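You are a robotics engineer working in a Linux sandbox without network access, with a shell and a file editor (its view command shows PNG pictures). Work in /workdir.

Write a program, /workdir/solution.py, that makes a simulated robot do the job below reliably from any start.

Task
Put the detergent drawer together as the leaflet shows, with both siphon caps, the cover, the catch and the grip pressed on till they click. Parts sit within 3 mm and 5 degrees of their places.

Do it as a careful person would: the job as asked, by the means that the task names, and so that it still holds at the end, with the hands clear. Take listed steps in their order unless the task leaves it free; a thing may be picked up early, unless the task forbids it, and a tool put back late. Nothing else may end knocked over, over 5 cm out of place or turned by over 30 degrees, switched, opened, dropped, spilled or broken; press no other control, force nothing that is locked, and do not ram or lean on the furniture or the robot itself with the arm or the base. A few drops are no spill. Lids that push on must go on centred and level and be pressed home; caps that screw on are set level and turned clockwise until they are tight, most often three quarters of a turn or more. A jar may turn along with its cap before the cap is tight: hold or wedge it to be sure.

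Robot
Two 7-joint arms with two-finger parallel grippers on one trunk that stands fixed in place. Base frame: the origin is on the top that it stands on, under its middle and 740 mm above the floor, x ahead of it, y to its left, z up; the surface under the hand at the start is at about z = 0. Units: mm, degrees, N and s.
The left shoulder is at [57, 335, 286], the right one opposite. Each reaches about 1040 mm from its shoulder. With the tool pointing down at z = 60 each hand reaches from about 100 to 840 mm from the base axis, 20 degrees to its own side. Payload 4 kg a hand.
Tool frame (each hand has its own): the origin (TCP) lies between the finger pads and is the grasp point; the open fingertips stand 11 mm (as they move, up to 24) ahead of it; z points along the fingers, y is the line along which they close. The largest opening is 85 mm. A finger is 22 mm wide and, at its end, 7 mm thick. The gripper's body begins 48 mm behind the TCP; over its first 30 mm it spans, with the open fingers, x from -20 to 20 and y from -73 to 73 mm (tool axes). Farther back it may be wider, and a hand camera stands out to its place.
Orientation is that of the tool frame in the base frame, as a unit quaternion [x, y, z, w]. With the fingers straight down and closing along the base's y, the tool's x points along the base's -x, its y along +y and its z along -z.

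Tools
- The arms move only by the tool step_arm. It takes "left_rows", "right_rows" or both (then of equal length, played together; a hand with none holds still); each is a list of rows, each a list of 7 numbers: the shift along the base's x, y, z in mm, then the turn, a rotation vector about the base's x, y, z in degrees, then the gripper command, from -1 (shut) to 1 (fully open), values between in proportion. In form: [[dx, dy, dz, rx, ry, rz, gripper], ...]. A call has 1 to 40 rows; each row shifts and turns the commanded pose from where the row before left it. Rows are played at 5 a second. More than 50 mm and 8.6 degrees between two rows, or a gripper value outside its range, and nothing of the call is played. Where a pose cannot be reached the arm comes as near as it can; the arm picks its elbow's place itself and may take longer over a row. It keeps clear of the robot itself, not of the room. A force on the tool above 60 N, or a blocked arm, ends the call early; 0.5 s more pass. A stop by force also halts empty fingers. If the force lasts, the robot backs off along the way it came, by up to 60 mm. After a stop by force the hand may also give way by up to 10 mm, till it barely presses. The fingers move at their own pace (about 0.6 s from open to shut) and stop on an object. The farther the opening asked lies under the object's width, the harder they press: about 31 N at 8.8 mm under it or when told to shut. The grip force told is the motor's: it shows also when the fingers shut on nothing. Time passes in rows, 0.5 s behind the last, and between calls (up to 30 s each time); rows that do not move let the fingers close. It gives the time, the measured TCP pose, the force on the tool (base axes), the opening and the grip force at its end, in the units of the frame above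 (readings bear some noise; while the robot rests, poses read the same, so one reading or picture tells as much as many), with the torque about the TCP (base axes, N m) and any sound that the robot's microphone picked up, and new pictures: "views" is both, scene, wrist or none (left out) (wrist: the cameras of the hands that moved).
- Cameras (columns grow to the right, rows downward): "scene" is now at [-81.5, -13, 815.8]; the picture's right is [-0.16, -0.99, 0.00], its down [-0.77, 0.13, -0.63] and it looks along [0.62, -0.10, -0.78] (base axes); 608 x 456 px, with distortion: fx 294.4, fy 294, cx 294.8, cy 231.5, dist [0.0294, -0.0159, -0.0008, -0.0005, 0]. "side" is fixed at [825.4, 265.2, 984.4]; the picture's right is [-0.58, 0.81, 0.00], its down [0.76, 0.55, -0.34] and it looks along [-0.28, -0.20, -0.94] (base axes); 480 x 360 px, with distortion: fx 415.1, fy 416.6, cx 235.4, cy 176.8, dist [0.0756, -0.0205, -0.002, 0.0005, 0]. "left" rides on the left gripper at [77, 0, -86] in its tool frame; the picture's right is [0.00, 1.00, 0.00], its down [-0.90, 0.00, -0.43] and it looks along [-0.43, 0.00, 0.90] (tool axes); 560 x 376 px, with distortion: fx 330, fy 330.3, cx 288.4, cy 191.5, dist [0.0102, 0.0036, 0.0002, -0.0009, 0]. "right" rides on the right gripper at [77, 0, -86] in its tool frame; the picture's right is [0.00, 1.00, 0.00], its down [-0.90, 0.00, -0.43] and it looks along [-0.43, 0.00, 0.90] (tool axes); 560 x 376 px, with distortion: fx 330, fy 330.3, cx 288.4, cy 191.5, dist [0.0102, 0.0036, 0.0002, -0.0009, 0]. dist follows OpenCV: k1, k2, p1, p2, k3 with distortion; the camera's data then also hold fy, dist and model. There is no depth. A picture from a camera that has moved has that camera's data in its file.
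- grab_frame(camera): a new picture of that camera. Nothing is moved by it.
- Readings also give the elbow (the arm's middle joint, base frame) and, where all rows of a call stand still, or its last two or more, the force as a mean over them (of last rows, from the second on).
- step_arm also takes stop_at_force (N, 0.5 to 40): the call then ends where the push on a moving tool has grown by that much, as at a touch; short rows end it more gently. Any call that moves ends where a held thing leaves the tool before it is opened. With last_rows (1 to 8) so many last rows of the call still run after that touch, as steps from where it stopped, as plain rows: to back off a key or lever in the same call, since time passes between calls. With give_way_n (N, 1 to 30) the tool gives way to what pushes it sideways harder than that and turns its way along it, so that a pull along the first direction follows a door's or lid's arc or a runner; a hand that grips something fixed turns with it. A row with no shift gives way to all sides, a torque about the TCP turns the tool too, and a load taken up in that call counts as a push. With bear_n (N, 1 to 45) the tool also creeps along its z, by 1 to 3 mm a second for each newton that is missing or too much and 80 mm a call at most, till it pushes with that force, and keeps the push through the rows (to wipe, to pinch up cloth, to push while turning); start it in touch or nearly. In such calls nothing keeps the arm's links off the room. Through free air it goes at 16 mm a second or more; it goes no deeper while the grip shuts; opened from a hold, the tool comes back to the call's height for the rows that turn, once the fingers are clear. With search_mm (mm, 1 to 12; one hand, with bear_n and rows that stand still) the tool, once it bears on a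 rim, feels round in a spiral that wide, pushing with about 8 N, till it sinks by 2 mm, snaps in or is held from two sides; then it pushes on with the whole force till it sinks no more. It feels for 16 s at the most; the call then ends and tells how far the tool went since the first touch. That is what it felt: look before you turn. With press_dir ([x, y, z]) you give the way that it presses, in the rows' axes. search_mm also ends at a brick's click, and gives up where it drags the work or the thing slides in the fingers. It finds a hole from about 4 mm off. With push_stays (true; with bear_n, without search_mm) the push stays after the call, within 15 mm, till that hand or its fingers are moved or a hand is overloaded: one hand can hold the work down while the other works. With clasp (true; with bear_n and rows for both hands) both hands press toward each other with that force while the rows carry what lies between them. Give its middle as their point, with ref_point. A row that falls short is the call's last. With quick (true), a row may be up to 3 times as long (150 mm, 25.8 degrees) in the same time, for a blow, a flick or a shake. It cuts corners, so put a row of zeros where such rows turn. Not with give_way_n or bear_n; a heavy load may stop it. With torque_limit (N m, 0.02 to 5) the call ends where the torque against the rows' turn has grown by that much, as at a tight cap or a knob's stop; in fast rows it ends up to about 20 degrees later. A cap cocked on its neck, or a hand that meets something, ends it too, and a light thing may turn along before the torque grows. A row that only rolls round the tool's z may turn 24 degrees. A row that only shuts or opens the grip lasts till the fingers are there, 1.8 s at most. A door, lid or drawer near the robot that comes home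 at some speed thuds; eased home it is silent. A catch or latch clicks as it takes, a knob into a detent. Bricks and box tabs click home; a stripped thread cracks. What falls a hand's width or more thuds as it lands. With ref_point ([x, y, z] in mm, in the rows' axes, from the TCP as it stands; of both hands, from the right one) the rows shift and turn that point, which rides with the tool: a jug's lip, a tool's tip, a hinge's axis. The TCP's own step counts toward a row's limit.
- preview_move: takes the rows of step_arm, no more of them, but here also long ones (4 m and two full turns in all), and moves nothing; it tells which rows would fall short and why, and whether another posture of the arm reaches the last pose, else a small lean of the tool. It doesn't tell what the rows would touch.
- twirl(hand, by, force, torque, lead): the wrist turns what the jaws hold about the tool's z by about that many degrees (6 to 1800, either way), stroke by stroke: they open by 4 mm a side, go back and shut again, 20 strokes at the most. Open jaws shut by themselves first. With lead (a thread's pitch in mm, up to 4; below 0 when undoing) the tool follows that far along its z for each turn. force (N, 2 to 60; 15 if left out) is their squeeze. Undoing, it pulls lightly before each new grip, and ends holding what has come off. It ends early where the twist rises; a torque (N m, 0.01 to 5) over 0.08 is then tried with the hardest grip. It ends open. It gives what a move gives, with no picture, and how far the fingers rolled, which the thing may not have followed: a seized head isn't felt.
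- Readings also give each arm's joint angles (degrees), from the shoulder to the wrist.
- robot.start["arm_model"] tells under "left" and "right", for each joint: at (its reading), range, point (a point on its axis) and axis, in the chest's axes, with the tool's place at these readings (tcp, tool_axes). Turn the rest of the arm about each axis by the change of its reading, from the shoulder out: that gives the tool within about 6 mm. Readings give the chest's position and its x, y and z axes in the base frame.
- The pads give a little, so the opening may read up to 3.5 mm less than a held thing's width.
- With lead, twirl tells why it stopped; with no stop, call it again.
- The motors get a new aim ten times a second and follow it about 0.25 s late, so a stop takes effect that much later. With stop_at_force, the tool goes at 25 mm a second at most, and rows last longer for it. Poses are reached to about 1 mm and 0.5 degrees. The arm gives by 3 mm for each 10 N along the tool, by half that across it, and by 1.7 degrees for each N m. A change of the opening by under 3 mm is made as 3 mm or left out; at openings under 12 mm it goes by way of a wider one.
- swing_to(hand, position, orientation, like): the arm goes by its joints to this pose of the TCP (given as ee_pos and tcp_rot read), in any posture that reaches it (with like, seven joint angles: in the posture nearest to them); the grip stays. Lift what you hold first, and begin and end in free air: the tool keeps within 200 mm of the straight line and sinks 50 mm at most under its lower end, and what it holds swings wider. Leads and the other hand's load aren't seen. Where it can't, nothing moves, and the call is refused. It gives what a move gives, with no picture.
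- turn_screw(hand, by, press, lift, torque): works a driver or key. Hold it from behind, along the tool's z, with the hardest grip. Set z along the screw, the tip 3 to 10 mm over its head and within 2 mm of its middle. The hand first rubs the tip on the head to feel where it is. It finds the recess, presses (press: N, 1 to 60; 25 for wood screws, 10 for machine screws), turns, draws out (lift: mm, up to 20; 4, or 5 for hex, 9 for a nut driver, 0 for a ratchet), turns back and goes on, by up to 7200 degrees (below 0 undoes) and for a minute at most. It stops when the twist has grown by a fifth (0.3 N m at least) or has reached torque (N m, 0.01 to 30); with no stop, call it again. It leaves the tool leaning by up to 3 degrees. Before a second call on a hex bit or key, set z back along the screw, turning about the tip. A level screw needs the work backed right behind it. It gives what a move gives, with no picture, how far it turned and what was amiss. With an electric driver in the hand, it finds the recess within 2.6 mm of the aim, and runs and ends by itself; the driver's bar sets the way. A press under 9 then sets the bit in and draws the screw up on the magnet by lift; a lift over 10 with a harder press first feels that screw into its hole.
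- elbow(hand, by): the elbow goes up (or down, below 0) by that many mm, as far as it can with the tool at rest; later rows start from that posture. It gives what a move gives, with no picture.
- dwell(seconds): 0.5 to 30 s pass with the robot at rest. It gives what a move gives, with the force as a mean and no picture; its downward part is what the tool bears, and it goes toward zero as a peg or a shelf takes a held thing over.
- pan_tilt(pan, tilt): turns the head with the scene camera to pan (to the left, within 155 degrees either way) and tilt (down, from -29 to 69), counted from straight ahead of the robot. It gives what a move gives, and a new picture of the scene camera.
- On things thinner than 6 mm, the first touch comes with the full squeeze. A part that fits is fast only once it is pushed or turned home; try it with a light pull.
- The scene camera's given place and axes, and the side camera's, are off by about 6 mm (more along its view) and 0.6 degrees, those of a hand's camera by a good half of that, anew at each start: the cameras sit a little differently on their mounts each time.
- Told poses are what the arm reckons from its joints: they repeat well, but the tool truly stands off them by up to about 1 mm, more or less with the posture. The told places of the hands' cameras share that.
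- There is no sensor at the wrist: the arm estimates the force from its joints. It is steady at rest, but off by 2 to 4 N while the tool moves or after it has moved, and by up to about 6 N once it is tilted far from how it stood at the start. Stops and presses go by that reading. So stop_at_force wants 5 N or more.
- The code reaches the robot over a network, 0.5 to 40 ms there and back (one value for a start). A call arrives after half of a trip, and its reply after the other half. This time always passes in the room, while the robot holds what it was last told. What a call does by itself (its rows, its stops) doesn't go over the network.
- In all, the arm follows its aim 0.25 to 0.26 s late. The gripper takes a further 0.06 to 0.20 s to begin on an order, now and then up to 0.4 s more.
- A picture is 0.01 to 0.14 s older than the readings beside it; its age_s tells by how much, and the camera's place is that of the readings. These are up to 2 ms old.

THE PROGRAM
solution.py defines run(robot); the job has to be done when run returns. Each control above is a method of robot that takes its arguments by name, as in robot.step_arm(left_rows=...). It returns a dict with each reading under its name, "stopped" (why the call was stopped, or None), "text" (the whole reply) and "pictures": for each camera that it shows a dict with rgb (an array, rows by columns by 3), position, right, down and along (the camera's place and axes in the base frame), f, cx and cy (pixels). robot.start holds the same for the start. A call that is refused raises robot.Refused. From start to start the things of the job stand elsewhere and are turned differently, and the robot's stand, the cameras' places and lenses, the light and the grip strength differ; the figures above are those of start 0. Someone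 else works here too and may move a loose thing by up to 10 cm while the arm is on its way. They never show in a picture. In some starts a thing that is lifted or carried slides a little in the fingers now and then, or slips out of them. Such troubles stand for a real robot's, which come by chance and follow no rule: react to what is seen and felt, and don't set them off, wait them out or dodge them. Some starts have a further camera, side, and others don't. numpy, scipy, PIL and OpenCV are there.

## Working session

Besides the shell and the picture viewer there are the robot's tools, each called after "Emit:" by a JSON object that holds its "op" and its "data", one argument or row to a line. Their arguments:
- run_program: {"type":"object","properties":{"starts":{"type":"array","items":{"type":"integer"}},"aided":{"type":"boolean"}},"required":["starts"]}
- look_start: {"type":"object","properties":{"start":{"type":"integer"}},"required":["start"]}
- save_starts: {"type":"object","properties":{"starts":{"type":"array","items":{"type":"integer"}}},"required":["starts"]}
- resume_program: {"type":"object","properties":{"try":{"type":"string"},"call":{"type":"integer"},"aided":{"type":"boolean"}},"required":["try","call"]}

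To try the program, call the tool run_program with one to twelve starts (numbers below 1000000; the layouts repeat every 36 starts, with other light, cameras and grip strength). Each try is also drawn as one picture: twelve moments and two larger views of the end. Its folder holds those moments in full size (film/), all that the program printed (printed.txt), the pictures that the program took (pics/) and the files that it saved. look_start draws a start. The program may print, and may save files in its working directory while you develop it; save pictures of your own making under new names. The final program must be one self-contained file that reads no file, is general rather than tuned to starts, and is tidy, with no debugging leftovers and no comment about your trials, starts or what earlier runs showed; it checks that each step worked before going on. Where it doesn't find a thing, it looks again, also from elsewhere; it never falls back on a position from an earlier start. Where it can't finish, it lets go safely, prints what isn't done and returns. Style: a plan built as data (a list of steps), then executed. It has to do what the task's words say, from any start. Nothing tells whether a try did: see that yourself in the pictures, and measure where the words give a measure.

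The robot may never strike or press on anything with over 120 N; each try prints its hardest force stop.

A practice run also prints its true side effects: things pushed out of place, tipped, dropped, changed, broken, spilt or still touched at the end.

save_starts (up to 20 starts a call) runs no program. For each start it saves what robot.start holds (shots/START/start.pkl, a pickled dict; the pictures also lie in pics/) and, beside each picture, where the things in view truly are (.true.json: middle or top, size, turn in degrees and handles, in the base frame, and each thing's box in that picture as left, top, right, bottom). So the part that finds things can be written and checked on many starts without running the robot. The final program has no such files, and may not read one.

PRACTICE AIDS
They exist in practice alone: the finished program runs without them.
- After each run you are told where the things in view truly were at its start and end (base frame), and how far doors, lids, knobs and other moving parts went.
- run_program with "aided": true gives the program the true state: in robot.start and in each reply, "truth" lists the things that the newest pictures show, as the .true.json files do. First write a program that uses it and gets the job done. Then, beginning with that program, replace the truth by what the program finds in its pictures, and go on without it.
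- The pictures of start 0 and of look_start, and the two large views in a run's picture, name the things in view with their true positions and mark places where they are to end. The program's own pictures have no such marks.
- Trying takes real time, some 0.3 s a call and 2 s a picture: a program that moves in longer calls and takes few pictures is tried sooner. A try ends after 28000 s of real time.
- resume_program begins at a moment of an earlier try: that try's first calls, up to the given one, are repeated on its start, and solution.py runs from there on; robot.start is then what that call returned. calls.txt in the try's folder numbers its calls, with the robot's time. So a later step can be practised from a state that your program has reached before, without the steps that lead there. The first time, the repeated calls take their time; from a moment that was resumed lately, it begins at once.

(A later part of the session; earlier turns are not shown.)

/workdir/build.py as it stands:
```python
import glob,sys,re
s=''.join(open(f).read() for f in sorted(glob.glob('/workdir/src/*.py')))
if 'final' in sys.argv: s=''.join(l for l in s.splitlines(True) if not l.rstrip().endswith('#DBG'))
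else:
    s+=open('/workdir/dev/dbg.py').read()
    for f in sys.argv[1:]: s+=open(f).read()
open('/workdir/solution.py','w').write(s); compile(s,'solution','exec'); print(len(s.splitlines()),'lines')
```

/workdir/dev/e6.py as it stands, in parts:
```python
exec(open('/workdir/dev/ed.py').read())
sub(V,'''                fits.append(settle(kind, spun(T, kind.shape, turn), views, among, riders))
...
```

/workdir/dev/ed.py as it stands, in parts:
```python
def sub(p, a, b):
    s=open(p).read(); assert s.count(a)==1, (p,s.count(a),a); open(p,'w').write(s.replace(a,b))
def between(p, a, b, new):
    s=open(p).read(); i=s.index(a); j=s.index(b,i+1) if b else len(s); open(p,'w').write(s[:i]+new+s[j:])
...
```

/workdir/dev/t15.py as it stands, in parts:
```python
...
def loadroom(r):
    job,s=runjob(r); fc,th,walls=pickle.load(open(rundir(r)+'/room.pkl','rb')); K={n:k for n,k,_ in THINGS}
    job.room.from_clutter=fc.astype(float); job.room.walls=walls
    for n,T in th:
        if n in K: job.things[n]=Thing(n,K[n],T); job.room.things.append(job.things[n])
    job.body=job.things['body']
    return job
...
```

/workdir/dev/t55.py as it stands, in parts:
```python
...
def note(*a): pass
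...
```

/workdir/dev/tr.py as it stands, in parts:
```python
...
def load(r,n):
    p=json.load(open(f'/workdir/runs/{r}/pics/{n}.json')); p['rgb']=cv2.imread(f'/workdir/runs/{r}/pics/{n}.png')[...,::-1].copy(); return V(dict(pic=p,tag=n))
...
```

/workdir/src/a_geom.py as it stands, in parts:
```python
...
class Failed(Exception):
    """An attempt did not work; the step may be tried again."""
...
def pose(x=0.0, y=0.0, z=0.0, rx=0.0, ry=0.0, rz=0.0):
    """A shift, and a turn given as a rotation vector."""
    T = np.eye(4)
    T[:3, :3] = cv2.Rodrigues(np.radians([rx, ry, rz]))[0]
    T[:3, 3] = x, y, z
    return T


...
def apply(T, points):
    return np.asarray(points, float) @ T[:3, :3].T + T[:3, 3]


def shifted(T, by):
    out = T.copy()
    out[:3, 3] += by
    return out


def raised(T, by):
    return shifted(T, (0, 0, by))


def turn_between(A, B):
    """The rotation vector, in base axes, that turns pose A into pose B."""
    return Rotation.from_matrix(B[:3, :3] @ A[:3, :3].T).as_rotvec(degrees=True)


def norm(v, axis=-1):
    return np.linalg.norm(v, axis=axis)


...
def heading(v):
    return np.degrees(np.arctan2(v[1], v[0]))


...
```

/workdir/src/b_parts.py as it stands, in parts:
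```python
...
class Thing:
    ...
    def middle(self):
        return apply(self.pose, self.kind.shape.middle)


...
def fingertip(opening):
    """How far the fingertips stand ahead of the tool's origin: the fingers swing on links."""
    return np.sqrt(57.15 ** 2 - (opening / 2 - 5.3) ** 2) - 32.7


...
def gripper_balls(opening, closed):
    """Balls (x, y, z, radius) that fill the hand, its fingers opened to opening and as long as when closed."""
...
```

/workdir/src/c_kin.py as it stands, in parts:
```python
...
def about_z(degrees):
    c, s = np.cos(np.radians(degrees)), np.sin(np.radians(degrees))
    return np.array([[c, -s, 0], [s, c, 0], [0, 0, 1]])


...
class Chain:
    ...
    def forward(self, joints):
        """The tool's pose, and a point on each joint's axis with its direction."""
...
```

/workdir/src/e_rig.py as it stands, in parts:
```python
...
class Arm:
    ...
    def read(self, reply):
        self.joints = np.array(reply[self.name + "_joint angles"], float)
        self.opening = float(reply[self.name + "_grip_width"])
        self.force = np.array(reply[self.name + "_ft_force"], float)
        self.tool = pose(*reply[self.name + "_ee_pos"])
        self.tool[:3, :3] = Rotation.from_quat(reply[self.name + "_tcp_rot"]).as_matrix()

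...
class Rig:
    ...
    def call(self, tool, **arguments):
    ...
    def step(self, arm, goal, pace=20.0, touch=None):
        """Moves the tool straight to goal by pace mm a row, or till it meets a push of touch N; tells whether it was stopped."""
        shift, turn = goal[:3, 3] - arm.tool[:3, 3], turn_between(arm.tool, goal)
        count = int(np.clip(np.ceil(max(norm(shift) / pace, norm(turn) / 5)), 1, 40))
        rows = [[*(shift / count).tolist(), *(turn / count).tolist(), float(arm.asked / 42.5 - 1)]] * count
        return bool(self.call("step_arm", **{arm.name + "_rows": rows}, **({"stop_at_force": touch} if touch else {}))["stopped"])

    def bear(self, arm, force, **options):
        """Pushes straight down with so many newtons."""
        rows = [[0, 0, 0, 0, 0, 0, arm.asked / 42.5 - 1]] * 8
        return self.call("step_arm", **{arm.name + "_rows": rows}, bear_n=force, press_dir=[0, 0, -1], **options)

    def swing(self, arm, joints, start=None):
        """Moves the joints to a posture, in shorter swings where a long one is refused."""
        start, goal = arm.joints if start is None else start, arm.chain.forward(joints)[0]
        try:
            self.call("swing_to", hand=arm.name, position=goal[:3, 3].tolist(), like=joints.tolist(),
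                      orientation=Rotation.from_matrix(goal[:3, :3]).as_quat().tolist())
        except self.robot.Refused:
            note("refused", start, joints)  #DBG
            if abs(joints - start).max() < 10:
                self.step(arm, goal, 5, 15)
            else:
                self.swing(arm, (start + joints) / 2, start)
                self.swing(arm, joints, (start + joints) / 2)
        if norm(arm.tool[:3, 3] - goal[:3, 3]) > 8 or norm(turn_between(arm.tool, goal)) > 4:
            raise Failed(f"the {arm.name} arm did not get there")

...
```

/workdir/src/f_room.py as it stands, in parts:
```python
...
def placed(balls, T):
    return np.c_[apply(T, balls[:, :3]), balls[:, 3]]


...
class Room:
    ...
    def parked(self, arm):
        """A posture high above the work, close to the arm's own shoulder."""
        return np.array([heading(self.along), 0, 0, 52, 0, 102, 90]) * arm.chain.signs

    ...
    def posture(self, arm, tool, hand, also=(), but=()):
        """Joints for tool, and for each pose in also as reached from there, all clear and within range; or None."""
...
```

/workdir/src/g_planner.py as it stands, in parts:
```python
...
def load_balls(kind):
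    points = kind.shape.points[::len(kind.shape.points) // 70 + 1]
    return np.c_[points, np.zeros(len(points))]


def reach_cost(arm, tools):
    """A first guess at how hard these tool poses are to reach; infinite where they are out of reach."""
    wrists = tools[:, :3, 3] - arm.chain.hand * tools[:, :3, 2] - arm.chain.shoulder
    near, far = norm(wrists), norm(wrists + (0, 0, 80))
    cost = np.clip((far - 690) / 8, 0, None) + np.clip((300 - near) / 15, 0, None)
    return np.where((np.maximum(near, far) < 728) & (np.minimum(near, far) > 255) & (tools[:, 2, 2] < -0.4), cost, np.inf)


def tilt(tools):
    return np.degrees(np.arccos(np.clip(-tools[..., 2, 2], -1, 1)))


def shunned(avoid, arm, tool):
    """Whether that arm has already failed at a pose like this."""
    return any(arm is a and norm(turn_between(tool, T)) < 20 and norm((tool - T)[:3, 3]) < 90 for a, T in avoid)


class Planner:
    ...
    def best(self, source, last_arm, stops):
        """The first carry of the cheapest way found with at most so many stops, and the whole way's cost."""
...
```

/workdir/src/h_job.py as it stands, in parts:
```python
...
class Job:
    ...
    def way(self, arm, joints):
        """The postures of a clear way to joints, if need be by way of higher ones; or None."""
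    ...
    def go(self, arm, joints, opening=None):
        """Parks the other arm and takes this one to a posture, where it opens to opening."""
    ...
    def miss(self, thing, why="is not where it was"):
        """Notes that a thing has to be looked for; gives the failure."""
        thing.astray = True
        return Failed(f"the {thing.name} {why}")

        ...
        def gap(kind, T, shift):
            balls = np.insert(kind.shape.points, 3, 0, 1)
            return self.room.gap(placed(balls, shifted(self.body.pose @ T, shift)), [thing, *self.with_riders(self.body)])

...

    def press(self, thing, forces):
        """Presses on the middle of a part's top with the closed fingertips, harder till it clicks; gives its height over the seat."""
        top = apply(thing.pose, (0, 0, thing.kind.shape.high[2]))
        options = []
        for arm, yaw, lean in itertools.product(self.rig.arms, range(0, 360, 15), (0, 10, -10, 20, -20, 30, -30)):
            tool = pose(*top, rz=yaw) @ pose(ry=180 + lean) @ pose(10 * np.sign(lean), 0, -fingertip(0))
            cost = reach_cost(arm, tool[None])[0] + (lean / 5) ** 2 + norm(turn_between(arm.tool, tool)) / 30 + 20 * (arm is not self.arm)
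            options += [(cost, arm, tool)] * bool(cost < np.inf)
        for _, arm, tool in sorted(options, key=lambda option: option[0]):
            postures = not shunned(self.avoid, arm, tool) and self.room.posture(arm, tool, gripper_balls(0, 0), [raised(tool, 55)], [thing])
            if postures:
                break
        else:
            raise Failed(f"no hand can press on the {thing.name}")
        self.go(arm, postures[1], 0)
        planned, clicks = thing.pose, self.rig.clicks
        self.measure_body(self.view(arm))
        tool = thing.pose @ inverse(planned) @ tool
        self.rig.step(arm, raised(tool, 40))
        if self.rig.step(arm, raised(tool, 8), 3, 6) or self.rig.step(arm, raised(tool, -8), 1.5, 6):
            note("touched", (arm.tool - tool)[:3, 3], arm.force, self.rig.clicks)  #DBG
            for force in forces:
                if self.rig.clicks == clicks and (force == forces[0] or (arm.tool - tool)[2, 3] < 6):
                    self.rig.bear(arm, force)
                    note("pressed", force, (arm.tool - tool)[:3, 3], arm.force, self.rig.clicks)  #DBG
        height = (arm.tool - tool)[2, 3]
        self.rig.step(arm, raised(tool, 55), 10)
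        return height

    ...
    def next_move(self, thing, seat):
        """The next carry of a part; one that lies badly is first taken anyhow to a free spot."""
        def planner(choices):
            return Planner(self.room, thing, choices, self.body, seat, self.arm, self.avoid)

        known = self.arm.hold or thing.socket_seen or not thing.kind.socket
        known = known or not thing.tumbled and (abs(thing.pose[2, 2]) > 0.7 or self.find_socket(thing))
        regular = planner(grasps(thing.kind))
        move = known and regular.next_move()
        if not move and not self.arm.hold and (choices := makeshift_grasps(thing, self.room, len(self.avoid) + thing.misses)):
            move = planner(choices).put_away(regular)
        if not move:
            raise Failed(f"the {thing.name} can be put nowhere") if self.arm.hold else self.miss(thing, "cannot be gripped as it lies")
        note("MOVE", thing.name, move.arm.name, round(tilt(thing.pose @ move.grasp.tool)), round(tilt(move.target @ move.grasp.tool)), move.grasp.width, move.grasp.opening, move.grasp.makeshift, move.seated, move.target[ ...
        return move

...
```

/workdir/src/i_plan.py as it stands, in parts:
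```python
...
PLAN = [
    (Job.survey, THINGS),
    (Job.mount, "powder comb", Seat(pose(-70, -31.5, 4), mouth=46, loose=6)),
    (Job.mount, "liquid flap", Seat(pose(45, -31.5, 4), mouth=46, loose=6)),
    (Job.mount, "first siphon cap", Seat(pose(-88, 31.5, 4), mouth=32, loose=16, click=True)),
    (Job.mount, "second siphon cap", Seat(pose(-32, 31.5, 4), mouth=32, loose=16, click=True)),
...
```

```bash
cd /workdir && cat src/f_room.py; cat dev/t55.py; cat dev/ed.py; cat dev/lg.sh; sed -n 60,157p src/b_parts.py
```

```text
# ---------------------------------------------------------------- the room, and ways through it

CELL = 5.0
GROUND = np.stack(np.broadcast_arrays(np.arange(-300, 1201, CELL), np.arange(-900, 1101, CELL)[:, None], 0.0), -1)
CLUTTER_HEIGHT = 45
WANTED_MARGIN = 20


def placed(balls, T):
    return np.c_[apply(T, balls[:, :3]), balls[:, 3]]


def gap_between(balls, others):
    return (norm(balls[:, None, :3] - others[:, :3]) - balls[:, 3:] - others[:, 3]).min()


def bare_table(view):
    """The cells of GROUND where view shows the table top; its seams are bridged."""
    return cv2.morphologyEx(view.sample(view.bare() * view.open, GROUND), cv2.MORPH_CLOSE, np.ones((3, 3))) > 0.5


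def table_axes(top):
    """The directions along and across a long table, from points on it: its long edges run straight."""
    turns = np.array([about_z(a) for a in np.arange(-90, 90, 0.5)])
    across = top @ turns[:, :, 1].T
    low, high = across.min(0), across.max(0)
    at_edge = ((across < low + 25) | (across > high - 25)).sum(0)
    return turns[(at_edge * (high - low < 1.2 * (high - low).min())).argmax()].T[:2]


class Room:
    """What the arms have to keep clear of: the table, walls along it, the things on it and each other."""

    def __init__(self, arms, scene):
        self.arms = arms
        self.things = [Thing("trunk", TRUNK, pose())] + [Thing("column", COLUMN, pose(*arm.chain.shoulder[:2])) for arm in arms]
        self.from_clutter = np.full(GROUND.shape[:2], 1e3)
        radius = norm(GROUND)
        scene.table = commonest_tint(scene, GROUND[(radius > 120) & (radius < 380)])
        self.tint, wide = scene.table, GROUND * 1.7
        self.top = wide[ndimage.binary_opening(scene.sample(scene.bare(), wide) > 0.5, iterations=3)]
        self.along, self.across = table_axes(self.top)
        self.edges = [(side, (self.top @ side).max()) for side in (self.across, -self.across)]
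        self.walls = [(side, max(offset - 35, *(arm.chain.shoulder @ side + 70 for arm in arms))) for side, offset in self.edges]

    def shapes(self, but=()):
        return [(t.kind.shape, t.pose) for t in self.things if t.pose is not None and t not in but]

    def map_clutter(self, views):
        """Marks what is neither bare table nor a known thing."""
        seen = np.any([view.sample(view.past(self.shapes()), GROUND) > 0.9 for view in views], 0)
        clutter = ndimage.binary_opening(seen & ~np.any([bare_table(view) for view in views], 0), np.ones((3, 3)))
        self.from_clutter = CELL * (ndimage.distance_transform_edt(~clutter) - 0.5)

    def likeliest_place(self, thing, views):
        """Where on the table, away from the other things, the views show most of a thing's colour."""
        masks = [view.past(self.shapes([thing])) for view in views]
        like = sum(view.sample(view.likeness(thing.kind.colours) * mask, GROUND) for view, mask in zip(views, masks))
        like /= sum(view.sample(mask, GROUND) for view, mask in zip(views, masks)) + 1
        inland = np.all([GROUND @ side < offset - 40 for side, offset in self.edges], 0) & (norm(GROUND) < 950)
        return GROUND.reshape(-1, 3)[ndimage.gaussian_filter(like * inland * (self.from_clutter > 0), 3).argmax()]

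    def gap(self, balls, but=()):
        """How near the balls come to anything but the table top and the arms; 40 at the most."""
        centres, radii = balls[:, :3], balls[:, 3]
        cells = np.rint((centres[:, :2] - GROUND[0, 0, :2]) / CELL).astype(int).clip(0, np.array(GROUND.shape[1::-1]) - 1)
        gaps = [40, (np.maximum(self.from_clutter[cells[:, 1], cells[:, 0]], centres[:, 2] - CLUTTER_HEIGHT) - radii).min()]
        gaps += [(offset - centres @ side - radii).min() for side, offset in self.walls]
        for thing in self.things:
            if thing.pose is not None and thing not in but:
                shape, local = thing.kind.shape, (centres - thing.pose[:3, 3]) @ thing.pose[:3, :3]
                near = np.maximum(shape.low - local, local - shape.high).max(1) - radii < 40
                if near.any():
                    gaps.append((shape.distance(local[near]) - radii[near]).min() - thing.kind.berth)
        return min(gaps)

    def parked(self, arm):
        """A posture high above the work, close to the arm's own shoulder."""
        return np.array([heading(self.along), 0, 0, 52, 0, 102, 90]) * arm.chain.signs

    def arm_gap(self, arm, joints, hand, but=()):
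        """How near the arm and the balls in its hand come to anything, the other arm being parked."""
        other = self.arms[arm is self.arms[0]]
        other_tool, other_links = other.links(self.parked(other))
        other_links = np.vstack([other_links, placed(np.array([[0, 0, -30, 75], [25, 0, -130, 90]]), other_tool)])
        tool, links = arm.links(joints)
        hand = placed(hand, tool)
        bulky = hand[hand[:, 3] > 10]
        return min(self.gap(np.vstack([links[2:], hand]), but), gap_between(np.vstack([links, bulky]), other_links) - 15,
                   gap_between(bulky, links[:5]) - 10, (np.vstack([links, bulky]) @ (0, 0, 1, -1)).min() - 3)

    def posture(self, arm, tool, hand, also=(), but=()):
        """Joints for tool, and for each pose in also as reached from there, all clear and within range; or None."""
        best = None
        for swivel in (0, 20, -20, 40, -40, 60, -60):
            joints = arm.chain.posture(tool, swivel)
            if joints is None or arm.chain.ease(joints) < 4:
                continue
            joints = arm.chain.follow(joints, tool, 2, keep=2)
            postures = [joints] + [arm.chain.follow(joints, T, 4) for T in also]
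            slack = min(map(arm.chain.ease, postures))
            if slack > (best[0] + 3 if best else 5) and all(self.arm_gap(arm, q, hand, but) > 1.5 for q in postures):
                best = slack, postures
                if slack > 14:
                    break

    def sweep(self, arm, first, last, lift, straight):
        """Postures from first to last, the tool raised by lift on the way; it goes straight, or as the joints swing it."""
        start, end = (arm.chain.forward(q)[0][:3, 3] for q in (first, last))
        count = int(max(abs(last - first).max() / 6, norm(end - start) / 15, lift / 6, 1)) + 1
        postures = [first]
        for share in np.arange(1, count) / count:
            joints, place = first + share * (last - first), start + share * (end - start)
            place[2] += lift * min(1, 5 * share, 5 - 5 * share)
            if not straight:
                swung = arm.chain.forward(joints)[0][:3, 3]
                place = np.r_[swung[:2], max(swung[2], place[2])]
            postures.append(arm.chain.brought(joints, place))
        return postures + [last]

    def route(self, arm, first, last, hand, but=(), loaded=False):
        """The postures of a clear way from first to last, or None; a load goes straight and low if it can."""
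        def hand_gap(joints):
            balls = placed(hand, arm.chain.forward(joints)[0])
            return min(self.gap(balls, but), (balls @ (0, 0, 1, -1)).min())

        def room_for_arm(joints):
            return min(self.arm_gap(arm, joints, hand, but), 5 * arm.chain.slack(joints))

        least, start, end = min(1, room_for_arm(first), room_for_arm(last)) - 1, hand_gap(first) - 1.5, hand_gap(last) - 1.5
        best = 0, None
        for straight, lift in itertools.product((loaded, not loaded), (0, 30, 60, 100, 160, 240)):
            postures = self.sweep(arm, first, last, lift, straight)
            margin = WANTED_MARGIN
            for k, joints in enumerate(postures[1:-1], 1):
                gap = hand_gap(joints)
                if gap < min(start + 3 * k, end + 3 * (len(postures) - 1 - k)):
                    margin = min(margin, gap)
                if margin <= best[0] or room_for_arm(joints) < least:
                    break
            else:
                best = margin + 4, postures
                if best[0] >= WANTED_MARGIN:
                    break
        return best[1] and thinned(arm.chain, best[1], np.clip(best[0] / 2, 3, 8))


def thinned(chain, postures, tolerance):
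    """The few postures between which plain joint moves stay near the way that all of them make (elbow and wrist less so)."""
    def marks(joints):
        tool, points, _ = chain.forward(joints)
        return tool[:3, 3], points[3] / 2, points[5] / 2

    places, kept, first = [marks(q) for q in postures], [], 0
    while first < len(postures) - 1:
        last = first + 1
        for end in range(first + 2, len(postures)):
            between = np.linspace(postures[first], postures[end], end - first + 1)
            stray = np.array([marks(q) for q in between[1:-1]]) - places[first + 1:end]
            if norm(stray).max() > tolerance or abs(postures[end] - postures[first]).max() > 100:
                break
            last = end
        kept.append(postures[last])
        first = last
    return kept
exec(open('/workdir/dev/t15.py').read().split("if __name__")[0])
def note(*a): pass
RUNS=[f'31.{s}' for s in range(72,84)]+[f'28.{s}' for s in (53,54,56,57,58,59,61,63,64,65,66)]
def one(a):
    k,name=a; rng=np.random.default_rng(k*7+len(name)); r=RUNS[k%len(RUNS)]; job=loadroom(r)
    for arm in job.rig.arms: arm.joints=job.room.parked(arm); arm.tool=arm.chain.forward(arm.joints)[0]
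    for _,n,seat in PLAN[1:-1]:
        if n==name: break
        job.seats[job.things[n]]=seat
    job.put(job.body,job.body.pose); th=job.things[name]; kind=th.kind; p0=th.middle*(1,1,0)
    while True:
        rests=kind.rests[kind in (COMB,FLAP):]+[kind.grounded(pose(rx=180))]*(kind in (CATCH,GRIP))
        i=rng.integers(len(rests)); T=pose(rz=rng.uniform(0,360))@rests[i]
        c=p0+(job.body.middle-p0)*(1,1,0)*rng.uniform(0,0.6)*rng.integers(2)+rng.normal(0,50,3)*(1,1,0)
        T=shifted(T,c-apply(T,kind.shape.middle)*(1,1,0))
        if job.room.gap(placed(np.insert(kind.shape.points,3,0,1),T),[th])>0 and norm(apply(inverse(job.body.pose),c)[:2]/(125,68),) >0 and (abs(apply(inverse(job.body.pose),c)[:2])>(125,68)).any(): break
    th.pose=T; th.socket_seen=True; t=time.time()
    try: m=job.next_move(th,seat); res='makeshift' if m.grasp.makeshift else 'regular'
    except Failed: res='NONE'
    return name,r,int(i),c.round().tolist(),round(float(job.room.gap(placed(np.insert(kind.shape.points,3,0,1),T),[th]))),res,round(time.time()-t),T
if __name__=='__main__':
    jobs=[(k,n) for n in sys.argv[2].split(',') for k in range(int(sys.argv[1]))]
    with multiprocessing.Pool(2) as p: rows=p.map(one,jobs,1)
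    pickle.dump(rows,open('/workdir/dev/graspable_%s.pkl'%sys.argv[2].split(',')[0].split()[-1],'wb'))
    import collections; print(collections.Counter((x[0],x[5]) for x in rows))
    for x in rows:
        if x[5]=='NONE': print(x[:-1])
def sub(p, a, b):
    s=open(p).read(); assert s.count(a)==1, (p,s.count(a),a); open(p,'w').write(s.replace(a,b))
def between(p, a, b, new):
    s=open(p).read(); i=s.index(a); j=s.index(b,i+1) if b else len(s); open(p,'w').write(s[:i]+new+s[j:])
A,B,C,V,E,F,G,H,I=['/workdir/src/'+n+'.py' for n in 'a_geom b_parts c_kin d_vision e_rig f_room g_planner h_job i_plan'.split()]
#!/bin/bash
# usage: lg.sh RUN [brief]
for d in /workdir/runs/$(printf %03d ${1%%.*})_start$( [[ $1 == *.* ]] && echo ${1#*.} || echo '*'); do echo "== $(basename $d)"
if [ "$2" = all ]; then cut -c1-220 $d/log.txt
elif [ "$2" = mid ]; then grep -v "(view\|detect" $d/log.txt | cut -c1-200
else grep -A12 Traceback $d/log.txt | cut -c1-200; grep "TROUBLE\|searched\|borne\|refused\|no way\|>>\|END" $d/log.txt | grep -v "None snap\|it sank and" | cut -c1-200; echo "snaps: $(grep -c 'snap' $d/log.txt) moves: $(grep -c MOVE $d/log.txt)"; fi; done
    name: str
    kind: Kind
    pose: np.ndarray = None
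    astray: bool = False
    tumbled: bool = False
    socket_seen: bool = False
    misses: int = 0

    @property
    def middle(self):
        return apply(self.pose, self.kind.shape.middle)


def body_shape():
    walls = [block(-120, 120, 61.5, 64.8, 0, 50), block(-120, 120, -64.8, -61.5, 0, 50),
             block(-120, -117, -61.5, 61.5, 0, 50), block(117, 120, -61.5, 61.5, 0, 50),
             block(-117, 117, -1.5, 1.5, 0, 50), block(-3, 3, 1.5, 61.5, 0, 50), block(-117, 117, -61.5, 61.5, 0, 4)]
    rail = [block(120, 124.7, -10, 10, 0, 50), block(124.7, 128.3, -20, 20, 0, 50, top=(0.8, 2.5))]
    posts = [rod(x, 31.5, 5, 0, height, (1, 1)) for x, height in ((-88, 36), (-32, 36), (60, 52))] + [rod(60, 31.5, 9, 0, 40)]
    ribs = [block(x + 2.5 * side, x + 6.3 * side, y, y + 6, 0, 46) for x in (-70, 45) for side in (-1, 1) for y in (-61.5, -7.5)]
    return Shape(*walls, *rail, *posts, *ribs, spacing=4)


def joined(whole, part, T):
    """The kind of thing that comes of fitting a part to a whole, at pose T in its frame."""
    shape = Shape(*whole.shape.solids, *[solid.moved(T) for solid in part.shape.solids], spacing=4)
    return Kind(shape, whole.colours + part.colours, 1, level=25)


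def plate(colour):
    shape = Shape(block(-2, 2, -29.4, 29.4, 0, 44), block(-2, 2, -14, 14, 44, 66))
    pinches = Pinch((0, 0, 58), "y", 28, 7), Pinch((0, 0, 58), "x", 4, 7, 15), Pinch((0, 0, 58), "y", 28, 2.2, 15, play=11, area=7)
    return Kind(shape, [colour], 2, pinches, (pose(ry=90),))


BODY = Kind(body_shape(), [WHITE], 1)
STAND = Kind(Shape(block(-50, 50, -40, 40, 0, 18)), [BROWN, BLUE, GREY], 2)
COMB, FLAP = plate(GREY), plate(BLUE)
CAP = Kind(Shape(rod(0, 0, 8.9, 0, 38.7, (1, 1.2))), [BLUE], 24,
           (Pinch((0, 0, 26), "x", 17.8, 7, copies=12), Pinch((0, 0, 19.35), "z", 38.7, 7, 25, play=7)), (pose(ry=90),), (6, 6))
COVER = Kind(Shape(block(-59, 59, -32, 32, 4.5, 7.5), block(-56, 56, -29, 29, 0, 4.5), block(-22, 22, -5, 5, 7.5, 26, 2)), [TEAL], 2,
             (Pinch((0, 0, 18), "y", 10, 7), Pinch((0, 0, 18), "x", 44, 7, 12)))
CATCH = Kind(Shape(rod(0, 0, 11.9, 0, 19, (1.5, 1.8))), [RED], 24,
             (Pinch((0, 0, 11), "x", 23.7, 7, copies=12), Pinch((0, 0, 9.5), "z", 19, 9, 25, play=7)), (pose(ry=90),), (6, 6))
PANEL = Kind(Shape(block(-7, 7, -78, 78, 0, 70, 2), block(-4, 4, -15, 15, 70, 80), block(-15, -7, 12, 26, 0, 50),
                   block(-15, -7, -26, -12, 0, 50), block(-15, -7, -26, 26, 50, 55), spacing=3), [WHITE], 1,
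             (Pinch((0, 0, 66), "x", 14, 9), Pinch((0, 0, 75), "y", 30, 6, 20, play=8), Pinch((-11, 0, 42), "y", 52, 4, 10)),
             (pose(ry=90), pose(ry=-90)))
GRIP = Kind(Shape(block(-10, 10, -40, 40, 0, 16)), [GREY], 2,
            (Pinch((0, 0, 9), "x", 20, 6), Pinch((0, 0, 9), "y", 80, 6, 30)), (pose(ry=90),), (4.5, 15.5))
LEAFLET = Kind(Shape(block(-210, 210, 0, 2, 0, 300, frame=pose(y=-96.5, z=1, rx=-28)), block(-208, 208, -90, 96, 0, 3), spacing=8),
               [WHITE], 1, berth=8, level=2)
TRUNK = Kind(Shape(rod(0, 0, 50, 0, 38), block(-38, 38, -38, 38, 38, 80, 12), block(-125, 70, -28, 28, 80, 100),
                   block(-115, 10, -22, 22, 100, 720), block(-150, 0, -80, 80, 720, 900), spacing=99), [WHITE], 1, berth=4)
COLUMN = Kind(Shape(rod(0, 0, 50, 0, 340), spacing=99), [WHITE], 1, berth=12)

NOMINAL_CAMERA = pose(77, 0, -85.35, -19.97, -19.97, 88.34)


def fingertip(opening):
    """How far the fingertips stand ahead of the tool's origin: the fingers swing on links."""
    return np.sqrt(57.15 ** 2 - (opening / 2 - 5.3) ** 2) - 32.7


def finger_shape(opening):
    """The fingers as the hand's camera sees them, with the clear edges of the pads as marks."""
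    inner, tip = opening / 2, fingertip(opening) + 1
    outer = inner + 6.6
    lines = np.array([[(11, outer, -36), (11, outer, -5)], [(11, inner + 1.5, -37.6), (11, outer, -37.6)],
                      [(11, inner + 1.5, -3.7), (11, outer - 1, -3.7)], [(-11, inner, -36), (-11, inner, -5)],
                      [(-7, inner, 0), (7, inner, 0)]]) + (0, 0, tip)
    lines = np.vstack([lines, lines * (1, -1, 1)])
    marks = np.concatenate([lines, np.broadcast_to(unit(NOMINAL_CAMERA[:3, 3]), lines.shape)], 1)
    solids = []
    for side in (-1, 1):
        solids += [block(-11, 11, side * inner, side * outer, tip - 38, tip),
                   block(-9, 9, side * outer, side * (inner + 15), tip - 40, tip - 8),
                   block(-14, 14, side * (inner + 2), side * (inner + 32), tip - 70, tip - 43),
                   block(-17, 17, side * max(inner - 8, 6), side * 70, -75, tip - 62)]
    return Shape(*solids, marks=marks)


def between_fingers(opening, closed):
    """Points, as balls without size, that fill the space which the pads close on."""
    return np.array([(x, y, fingertip(closed) - z, 0) for x in (-11, -5.5, 0, 5.5, 11)
                     for y in np.linspace(-opening / 2, opening / 2, int(opening / 2.5)) for z in (0, 7, 14)])


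def gripper_balls(opening, closed):
    """Balls (x, y, z, radius) that fill the hand, its fingers opened to opening and as long as when closed."""
    half, tip = opening / 2, fingertip(closed)
    side = [(x, half + 3.3, tip - z, 3.3) for x in (-8, -2.7, 2.7, 8) for z in (3, 9, 15, 22, 30)]
    side += [(x, half + 8, tip - z, 7) for x in (-4, 4) for z in (15, 25, 35)]
    side += [(x, half + 16, tip - 50, 15) for x in (-5, 5)] + [(0, half / 2 + 32, -45, 20), (0, 52, -62, 22), (0, 20, -68, 24)]
    side += [(60, 28, -163, 28), (11, half, tip, 0), (-11, half, tip, 0), (11, half + 6.6, tip, 0), (-11, half + 6.6, tip, 0)]
    middle = [(0, 0, -85, 40), (0, 0, -120, 48), (0, 0, -165, 50), (80, 0, -106, 25), (93, 0, -106, 25), (50, 0, -125, 22),
              (-42, 0, -109, 27)]
    return np.vstack([side, np.array(side) * (1, -1, 1, 1), middle])
```

```bash
cd /workdir && cat > /tmp/e1.py <<'EOF'
exec(open('/workdir/dev/ed.py').read())
between(E, "    def bear(self, arm, force", "    def swing(", '''    def bear(self, arm, force, shift=(0, 0, 0), **options):
        """Pushes straight down with so many newtons, and meanwhile moves on by shift."""
        count = min(8 + int(norm(np.array(shift)) / 6), 40)
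        rows = [[*np.divide(shift, count).tolist(), 0, 0, 0, arm.asked / 42.5 - 1]] * count
        return self.call("step_arm", **{arm.name + "_rows": rows}, bear_n=force, press_dir=[0, 0, -1], **options)

''')
between(H, "    def press(self, thing, forces):", "        planned, clicks = thing.pose", '''    def fingertips_over(self, thing, point, most_lean, shift=0):
        """Takes the closed fingertips over a point of a part, free to move on by shift; gives the tool's pose at the touch."""
        options = []
        for arm, yaw, lean in itertools.product(self.rig.arms, range(0, 360, 15), range(-most_lean, most_lean + 1, 10)):
            tool = pose(*point, rz=yaw) @ pose(ry=180 + lean) @ pose(10 * np.sign(lean), 0, -fingertip(0))
            cost = reach_cost(arm, tool[None])[0] + (lean / 5) ** 2 + norm(turn_between(arm.tool, tool)) / 30 + 20 * (arm is not self.arm)
            options += [(cost, arm, tool)] * bool(cost < np.inf)
        for _, arm, tool in sorted(options, key=lambda option: option[0]):
            also = raised(tool, 55), shifted(tool, shift / 2), shifted(tool, shift)
            if postures := not shunned(self.avoid, arm, tool) and self.room.posture(arm, tool, gripper_balls(0, 0), also, [thing]):
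                self.go(arm, postures[1], 0)
                return tool
        raise Failed(f"no hand can press on the {thing.name}")

    def slide(self, thing, planner):
        """Slides a flat part under the fingertips to a place where it can be gripped."""
        balls = placed(load_balls(thing.kind), thing.pose)
        for length, turn in itertools.product((50, 90, 130, 170), (0, 30, -30, 60, -60, 90, -90, 135, -135, 180)):
            shift = about_z(heading(thing.middle) + turn) @ (-length, 0, 0)
            gaps = [self.room.gap(balls + np.r_[share * shift, 0], [thing]) for share in np.linspace(0, 1, length // 10)]
            if min(gaps) > min(gaps[0] - 1, 5) and gaps[-1] > 12 and all(
                    planner.best(shifted(thing.pose, share * shift), self.arm, 1)[0] for share in (0.7, 1)):
                tool = self.fingertips_over(thing, thing.middle * (1, 1, 2), 50, shift)
                self.rig.step(self.arm, raised(tool, 10), 5, 8)
                self.rig.step(self.arm, raised(tool, -6), 1.5, 6)
                note("slide", shift, (self.arm.tool - tool)[:3, 3], self.arm.force)  #DBG
                if (self.arm.tool - tool)[2, 3] < 4:
                    self.rig.bear(self.arm, 10, shift)
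                    thing.pose, thing.misses = shifted(thing.pose, shift), 0
                note("slid", (self.arm.tool - tool)[:3, 3], self.arm.force)  #DBG
                self.rig.step(self.arm, raised(self.arm.tool, 55), 10)
                return

    def press(self, thing, forces):
        """Presses on the middle of a part's top with the closed fingertips, harder till it clicks; gives its height over the seat."""
        tool, arm = self.fingertips_over(thing, apply(thing.pose, (0, 0, thing.kind.shape.high[2])), 30), self.arm
''')
sub(H, '''        if not move:
            raise Failed(f"the {thing.name} can be put nowhere") if self.arm.hold else self.miss(thing, "cannot be gripped as it lies")
''', '''        if not move and self.arm.hold:
            raise Failed(f"the {thing.name} can be put nowhere")
        if not move:
            if thing.middle[2] < 4 and not thing.tumbled:
                self.slide(thing, regular)
            raise self.miss(thing, "cannot be gripped as it lies")
''')
EOF
python /tmp/e1.py && python build.py && grep -n "def shifted" -A6 src/a_geom.py; grep -n "^def norm\|^norm" -A3 src/a_geom.py; grep -n "def heading" -A3 src/a_geom.py; cat dev/t15.py | head -40; dev/lg.sh 31.77 mid | head -40
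```

```text
2078 lines
45:def shifted(T, by):
46-    out = T.copy()
47-    out[:3, 3] += by
48-    return out
49-
50-
51-def raised(T, by):
60:def norm(v, axis=-1):
61-    return np.linalg.norm(v, axis=axis)
62-
63-
73:def heading(v):
74-    return np.degrees(np.arctan2(v[1], v[0]))
75-
76-
exec(open('/workdir/dev/lib.py').read())
def loadroom(r):
    job,s=runjob(r); fc,th,walls=pickle.load(open(rundir(r)+'/room.pkl','rb')); K={n:k for n,k,_ in THINGS}
    job.room.from_clutter=fc.astype(float); job.room.walls=walls
    for n,T in th:
        if n in K: job.things[n]=Thing(n,K[n],T); job.room.things.append(job.things[n])
    job.body=job.things['body']
    return job
if __name__=='__main__':
  for r in sys.argv[1:]:
    job=loadroom(r)
    for arm in job.rig.arms: arm.joints=job.room.parked(arm); arm.tool=arm.chain.forward(arm.joints)[0]
    for _,name,seat in PLAN[1:-1]:
        thing=job.things[name]
        while thing not in job.seats:
            t=time.time()
            move=Planner(job.room,thing,grasps(thing.kind),job.body,seat,job.arm,[]).next_move(); arm=move.arm; t1=time.time()-t
            if arm is not job.arm:
                w=job.way(job.arm,job.room.parked(job.arm)); assert w; job.arm.joints=job.room.parked(job.arm); job.arm=arm
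            arm.opening=arm.asked=move.grasp.opening
            w0=job.way(arm,move.take.back)
            arm.joints=move.take.up; arm.opening=move.grasp.width; arm.asked=0; tk=inverse(move.grasp.tool); arm.hold=Hold(thing,move.grasp.width,0,tk,tk,tk)
            w=job.way(arm,move.leave.up)
            P=np.array([arm.chain.forward(q)[0][:3,3] for q in [arm.joints]+(w or [])])
            print(name,arm.name,move.seated,'legs',w0 and len(w0),w and len(w),'zmax',P[:,2].max().round(),'ends',P[0].round(),P[-1].round(),'len',norm(np.diff(P,axis=0)).sum().round(),'dq',abs(move.leave.up-arm.joints).max().round(),round(t1,1),round(time.time()-t-t1,1))
            arm.hold=None; arm.joints=move.leave.back; thing.pose=move.target; arm.opening=arm.asked=move.grasp.width+8
            if move.seated: job.seats[thing]=seat
== 031_start77
[24 68s] sight body 0.96 2997 [-0.08 -0.03  0.44] [ 0.01  0.05 -0.02]
[24 68s]   turned 0.73 2975
[24 68s] MOVE powder comb right 22 23 28 42 False True [634.97  80.27   2.62]
[32 93s] sight powder comb 0.89 367 [1.02 0.26 0.03] [-0.31  0.24 -0.79]
[36 98s] gripped 28.2 28 [-0.96  0.26 -0.02] [ 1.6 -0.3  0. ]
[40 101s]    TRUE 10 powder comb tool [-1.1   0.51 -2.36] world [0.13 0.52 2.6 ] tilt 0 0 down [0.38 0.   0.92]
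[40 101s] refused [ 23.8  69.6  -1.8  19.7  12.5  70.8 151.3] [24.28 60.77 -0.99 32.44  3.04 67.97 80.84]
[41 103s]   >> swing_to stopped (right hand): the held thing left the tool; the commanded pose is now the measured one None
[41 103s] TROUBLE the powder comb has left the fingers
[49 118s] TROUBLE the powder comb cannot be gripped as it lies
[52 145s] measure 0.87 0.78 354 [1.54 0.08 3.25] [-0.65  0.44  0.47] 1.87
[56 155s] measure 0.91 0.77 568 [-1.26  0.22 -1.7 ] [ 0.64 -0.32 -0.38] 0.17
[59 164s] measure 0.91 0.9 1385 [ 0.23  0.98 -0.26] [ 0.18 -0.09 -0.14] -0.08
[64 178s] measure 1.0 0.92 359 [-1.55 -1.68 -2.89] [-0.16  0.21  0.07] -2.97
[64 178s] tumbled [(0.86, 667, array([797.,  49.,   2.]), 87), (0.87, 685, array([797.,  49.,   1.]), 89), (0.87, 687, array([797.,  49.,   1.]), 89)]
[64 178s]    TRUE powder comb [797.0, 48.0, 2.0] 90 82.0
[64 178s] TROUBLE the powder comb cannot be gripped as it lies
[67 212s] measure 0.95 0.87 405 [1.5  1.14 2.27] [ 0.23  0.13 -0.09] -0.7
[70 217s] measure 0.95 0.8 985 [-0.56 -0.56 -3.63] [-0.23 -0.36  0.05] -4.33
[74 228s] measure 0.99 0.85 372 [0.55 1.09 3.26] [ 0.19  0.37 -0.03] -1.06
[78 233s] measure 1.0 0.8 216 [1.01 0.23 2.14] [-0.13  0.23  0.21] 1.08
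[78 233s] tumbled [(0.86, 640, array([797.,  48.,   0.]), 89), (0.87, 633, array([797.,  48.,   0.]), 89), (0.87, 634, array([797.,  48.,   0.]), 89)]
[78 233s]    TRUE powder comb [797.0, 48.0, 2.0] 90 82.0
[78 233s] TROUBLE the powder comb cannot be gripped as it lies
[81 266s] measure 1.0 0.87 270 [-0.76 -0.77 -1.72] [-0.07 -0.13 -0.03] -2.78
[85 275s] measure 0.95 0.81 1015 [-0.11 -0.89 -0.85] [-0.17 -0.27  0.04] -1.91
[89 285s] measure 0.97 0.86 405 [0.26 0.7  1.27] [ 0.18  0.31 -0.05] -0.64
[93 290s] measure 1.0 0.8 229 [-0.23 -0.5  -0.34] [-0.16  0.07  0.16] -0.98
[93 290s] tumbled [(0.87, 646, array([797.,  48.,   0.]), 89), (0.87, 647, array([797.,  48.,   0.]), 89), (0.87, 646, array([797.,  48.,   0.]), 89)]
[93 290s]    TRUE powder comb [797.0, 48.0, 2.0] 90 82.0
[93 290s] TROUBLE the powder comb cannot be gripped as it lies
[96 323s] measure 1.0 0.88 269 [ 1.13 -0.27  2.81] [-0.    0.27  0.11] 2.17
[100 332s] measure 0.94 0.79 1008 [-0.46 -0.64 -1.43] [-0.14 -0.31  0.07] -2.07
[104 342s] measure 0.99 0.84 390 [0.26 0.6  1.32] [ 0.22  0.27 -0.14] -0.76
[108 348s] measure 1.0 0.8 235 [ 0.06 -0.23 -0.09] [-0.24  0.12  0.23] -0.84
[108 348s] tumbled [(0.87, 647, array([797.,  48.,  -0.]), 89), (0.87, 647, array([797.,  48.,  -0.]), 89), (0.88, 651, array([797.,  48.,  -0.]), 89)]
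[108 348s]    TRUE powder comb [797.0, 48.0, 2.0] 90 82.0
[108 348s] TROUBLE the powder comb cannot be gripped as it lies
[111 381s] measure 0.98 0.83 270 [-0.73 -0.23 -1.95] [-0.08 -0.13  0.04] -2.7
```

```bash
cd /workdir && cat > dev/t56.py <<'EOF'
exec(open('/workdir/dev/t15.py').read().split("if __name__")[0])
def note(*a): print('   ',*a)
rows=[x for x in pickle.load(open('/workdir/dev/graspable_comb.pkl','rb')) if x[5]=='NONE']
for name,r,i,c,g,res,_,T in rows:
    job=loadroom(r)
    for arm in job.rig.arms: arm.joints=job.room.parked(arm); arm.tool=arm.chain.forward(arm.joints)[0]
    th=job.things[name]; th.pose=T; seat=PLAN[1][2]
    def go(arm,j,o=None): job.arm=arm; print('  way',bool(job.way(arm,j)),arm.name,round(tilt(arm.chain.forward(j)[0])))
    job.go=go
    def step(arm,goal,*a): arm.tool=goal
    job.rig.step=step; job.rig.bear=lambda *a,**k:None
    t=time.time(); print(r,c,g)
    try: job.next_move(th,seat)
    except Failed as e: print('  ',e,th.middle.round(),round(time.time()-t))
EOF
python dev/t56.py
```

```text
31.76 [779.0, 67.0, 0.0] 9
  way True left 20
    slide [  4.29 -49.82   0.  ] [ 0.  0. -6.] [0. 0. 0.]
    slid [ 0.  0. -6.] [0. 0. 0.]
   the powder comb cannot be gripped as it lies [784.  17.   2.] 27
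31.77 [834.0, 48.0, 0.0] 19
  way True left 30
    slide [-49.92  -2.84   0.  ] [ 0.  0. -6.] [0. 0. 0.]
    slid [ 0.  0. -6.] [0. 0. 0.]
   the powder comb cannot be gripped as it lies [784.  45.   2.] 26
31.83 [779.0, 5.0, 0.0] 0
   the powder comb cannot be gripped as it lies [779.   5.   2.] 22
28.57 [787.0, -98.0, 0.0] 2
  way True right 20
    slide [11.1  89.31  0.  ] [ 0.  0. -6.] [0. 0. 0.]
    slid [ 0.  0. -6.] [0. 0. 0.]
   the powder comb cannot be gripped as it lies [798.  -9.   2.] 24
28.56 [833.0, -84.0, 0.0] 18
  way True right 20
    slide [-53.34 118.56   0.  ] [ 0.  0. -6.] [0. 0. 0.]
    slid [ 0.  0. -6.] [0. 0. 0.]
   the powder comb cannot be gripped as it lies [780.  34.   2.] 27
```

```bash
cd /workdir && cat > /tmp/e1.py <<'EOF'
exec(open('/workdir/dev/ed.py').read())
between(H, "        for length, turn in itertools.product((50, 90", "                tool = self.fingertips_over(thing, thing.middle", '''        shifts = [about_z(turn) @ (length, 0, 0) for length in (40, 80, 120, 160) for turn in range(0, 360, 15)]
        for shift in sorted(shifts, key=lambda shift: max(norm(thing.middle + shift), 650) + norm(shift) / 4):
            gaps = [self.room.gap(balls + np.r_[share * shift, 0], [thing]) for share in np.linspace(0, 1, 17)]
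            if min(gaps) > min(gaps[0] - 1, 4) and planner.best(shifted(thing.pose, shift), self.arm, 1)[0]:
''')
EOF
python /tmp/e1.py && python build.py && python dev/t56.py
```

```text
2077 lines
31.76 [779.0, 67.0, 0.0] 9
  way True left 20
    slide [ -0. -40.   0.] [ 0.  0. -6.] [0. 0. 0.]
    slid [ 0.  0. -6.] [0. 0. 0.]
   the powder comb cannot be gripped as it lies [779.  27.   2.] 27
31.77 [834.0, 48.0, 0.0] 19
   no hand can press on the powder comb [834.  48.   2.] 27
31.83 [779.0, 5.0, 0.0] 0
  way True left 20
    slide [-10.35 -38.64   0.  ] [ 0.  0. -6.] [0. 0. 0.]
    slid [ 0.  0. -6.] [0. 0. 0.]
   the powder comb cannot be gripped as it lies [769. -34.   2.] 25
28.57 [787.0, -98.0, 0.0] 2
  way True right 20
    slide [-31.06 115.91   0.  ] [ 0.  0. -6.] [0. 0. 0.]
    slid [ 0.  0. -6.] [0. 0. 0.]
   the powder comb cannot be gripped as it lies [756.  18.   2.] 24
28.56 [833.0, -84.0, 0.0] 18
  way True right 20
    slide [-80.   138.56   0.  ] [ 0.  0. -6.] [0. 0. 0.]
    slid [ 0.  0. -6.] [0. 0. 0.]
   the powder comb cannot be gripped as it lies [753.  54.   2.] 22
```

```bash
cd /workdir && cat > /tmp/e1.py <<'EOF'
exec(open('/workdir/dev/ed.py').read())
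sub(H, '''                return tool
        raise Failed(f"no hand can press on the {thing.name}")
''', '''                return tool
        return None
''')
sub(H, '''"""Takes the closed fingertips over a point of a part, free to move on by shift; gives the tool's pose at the touch."""''',
 '''"""Takes the closed fingertips over a point of a part, free to move on by shift; gives the tool's pose at the touch, or None."""''')
between(H, "            if min(gaps) > min(gaps[0] - 1, 4) and", "    def press(self", '''            if min(gaps) > min(gaps[0] - 1, 4) and planner.best(shifted(thing.pose, shift), self.arm, 1)[0]:
                if (tool := self.fingertips_over(thing, thing.middle * (1, 1, 2), 50, shift)) is not None:
                    break
        else:
            return
        arm = self.arm
        if not self.rig.step(arm, raised(tool, 10), 5, 8):
            self.rig.step(arm, raised(tool, -6), 1.5, 6)
        note("slide", shift, (arm.tool - tool)[:3, 3], arm.force)  #DBG
        if (arm.tool - tool)[2, 3] < 4:
            self.rig.bear(arm, 10, shift)
            thing.pose, thing.misses = shifted(thing.pose, shift), 0
        note("slid", (arm.tool - tool)[:3, 3], arm.force)  #DBG
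        self.rig.step(arm, raised(arm.tool, 55), 10)

''')
sub(H, '''        tool, arm = self.fingertips_over(thing, apply(thing.pose, (0, 0, thing.kind.shape.high[2])), 30), self.arm
        planned, clicks = thing.pose, self.rig.clicks
''', '''        tool = self.fingertips_over(thing, apply(thing.pose, (0, 0, thing.kind.shape.high[2])), 30)
        if tool is None:
            raise Failed(f"no hand can press on the {thing.name}")
        arm, planned, clicks = self.arm, thing.pose, self.rig.clicks
''')
EOF
python /tmp/e1.py && python build.py && python dev/t56.py; grep -n "" runs/031_start77/calls.txt | sed -n 38,52p | cut -c1-150
```

```text
2082 lines
31.76 [779.0, 67.0, 0.0] 9
  way True left 20
    slide [ -0. -40.   0.] [ 0.  0. -6.] [0. 0. 0.]
    slid [ 0.  0. -6.] [0. 0. 0.]
   the powder comb cannot be gripped as it lies [779.  27.   2.] 27
31.77 [834.0, 48.0, 0.0] 19
  way True left 30
    slide [-103.92   60.      0.  ] [ 0.  0. -6.] [0. 0. 0.]
    slid [ 0.  0. -6.] [0. 0. 0.]
   the powder comb cannot be gripped as it lies [730. 108.   2.] 31
31.83 [779.0, 5.0, 0.0] 0
  way True left 20
    slide [-10.35 -38.64   0.  ] [ 0.  0. -6.] [0. 0. 0.]
    slid [ 0.  0. -6.] [0. 0. 0.]
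   the powder comb cannot be gripped as it lies [769. -34.   2.] 22
28.57 [787.0, -98.0, 0.0] 2
  way True right 20
    slide [-31.06 115.91   0.  ] [ 0.  0. -6.] [0. 0. 0.]
    slid [ 0.  0. -6.] [0. 0. 0.]
   the powder comb cannot be gripped as it lies [756.  18.   2.] 24
28.56 [833.0, -84.0, 0.0] 18
  way True right 20
    slide [-80.   138.56   0.  ] [ 0.  0. -6.] [0. 0. 0.]
    slid [ 0.  0. -6.] [0. 0. 0.]
   the powder comb cannot be gripped as it lies [753.  54.   2.] 23
38:38 100.4 s step_arm
39:39 101.4 s dwell
40:40 101.4 s grab_frame
41:41 103.1 s swing_to
42:42 105.4 s step_arm
43:43 106.4 s dwell
44:44 106.4 s grab_frame
45:45 112.8 s swing_to
46:46 115.3 s swing_to
47:47 116.8 s step_arm
48:48 117.8 s dwell
49:49 117.8 s grab_frame
50:50 144.3 s swing_to
51:51 145.3 s dwell
52:52 145.3 s grab_frame
```

Emit:
{"op": "run_program", "data": {
  "starts": [77],
  "aided": true
}}

```text
start 77: the program ran to its end; ended at 652 s after 342 calls; force stops 0; side effects: none; picture: runs/032_start77/film.png
truly, at the start (base frame, mm): detergent drawer body middle [612.0, 157.0, 26.0], turned 84.0 degrees; liquid flap middle [781.0, -44.0, 38.0], turned 178.0 degrees; powder comb middle [831.0, -46.0, 38.0], turned 178.0 degrees; drawer front panel middle [319.0, 25.0, 40.0], turned -90.0 degrees; siphon cap middle [611.0, -145.0, 9.0], turned 56.0 degrees; siphon cap middle [715.0, -145.0, 9.0], turned 102.0 degrees; softener cover middle [619.0, -67.0, 13.0], turned 175.0 degrees; release catch middle [364.0, -132.0, 10.0], turned -169.0 degrees; drawer grip middle [370.0, -55.0, 8.0], turned -153.0 degrees; detergent drawer leaflet middle [533.0, -307.0, 133.0], turned 180.0 degrees; slotted drying stand middle [806.0, -45.0, 9.0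], turned 178.0 degrees
truly, at the end (base frame, mm): detergent drawer body middle [616.0, 154.0, 26.0], turned 84.0 degrees; liquid flap middle [652.0, 191.0, 37.0], turned -96.0 degrees; powder comb middle [640.0, 77.0, 37.0], turned -96.0 degrees; drawer front panel middle [628.0, 281.0, 41.0], turned 84.0 degrees; siphon cap middle [576.0, 65.0, 24.0], turned -118.0 degrees; siphon cap middle [581.0, 121.0, 24.0], turned -106.0 degrees; softener cover middle [578.0, 93.0, 58.0], turned -96.0 degrees; release catch middle [590.0, 213.0, 50.0], turned -84.0 degrees; drawer grip middle [629.0, 286.0, 79.0], turned -95.0 degrees
```

```bash
cd /workdir && dev/lg.sh 32.77; grep -n "slid\|TROUBLE\|MOVE" runs/032_start77/log.txt | cut -c1-180 | head -30
```

```text
== 032_start77
[39 102s] refused [ 23.3  69.8  -3.3  19.1  13.3  71.2 151.6] [23.8  60.92 -2.09 32.05  3.63 68.26 81.06]
[41 108s] refused [24.3 60.7  0.1 32.3  1.5 68.1 81.7] [ 25.19  54.33  -0.37  45.93 -10.08  64.1  -18.88]
[143 308s] searched [-0.58 -3.52  2.26] [ 1.3 -0.3 -0.2] 0
[299 580s] searched [ 1.72  1.45 -1.95] [-1.3  2.6 -0.7] 4
[337 645s]   >> step_arm stopped in row 10 (left hand): the force on the tool changed by as much as was asked; the commanded pose now lies on the row's line, as far along as the tool got snap
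[340 652s] END cpu 141.9 pics 56
snaps: 5 moves: 9
16:[24 70s] MOVE powder comb right 23 22 28 42 False True [635.01  80.34   2.48]
38:[56 138s] MOVE liquid flap left 22 22 28 42 False True [647.34 192.81   3.18]
61:[88 197s] MOVE first siphon cap right 0 0 17.8 31.8 False False [ 618.02 -155.23    8.87]
69:[112 251s] MOVE first siphon cap right 52 37 17.8 31.8 False True [571.4   65.69   3.28]
101:[161 342s] MOVE second siphon cap left 45 45 17.8 31.8 False True [576.05 118.86   3.73]
123:[202 420s] MOVE softener cover left 0 0 10 24 False True [573.73  93.62  44.39]
145:[238 475s] MOVE release catch left 0 0 23.7 37.7 False True [586.52 211.81  39.43]
168:[272 528s] MOVE front panel left 0 0 14 28 False True [625.8  283.88  -0.1 ]
196:[303 583s] MOVE grip left 0 0 20 34 False True [628.15 284.99  70.1 ]
```

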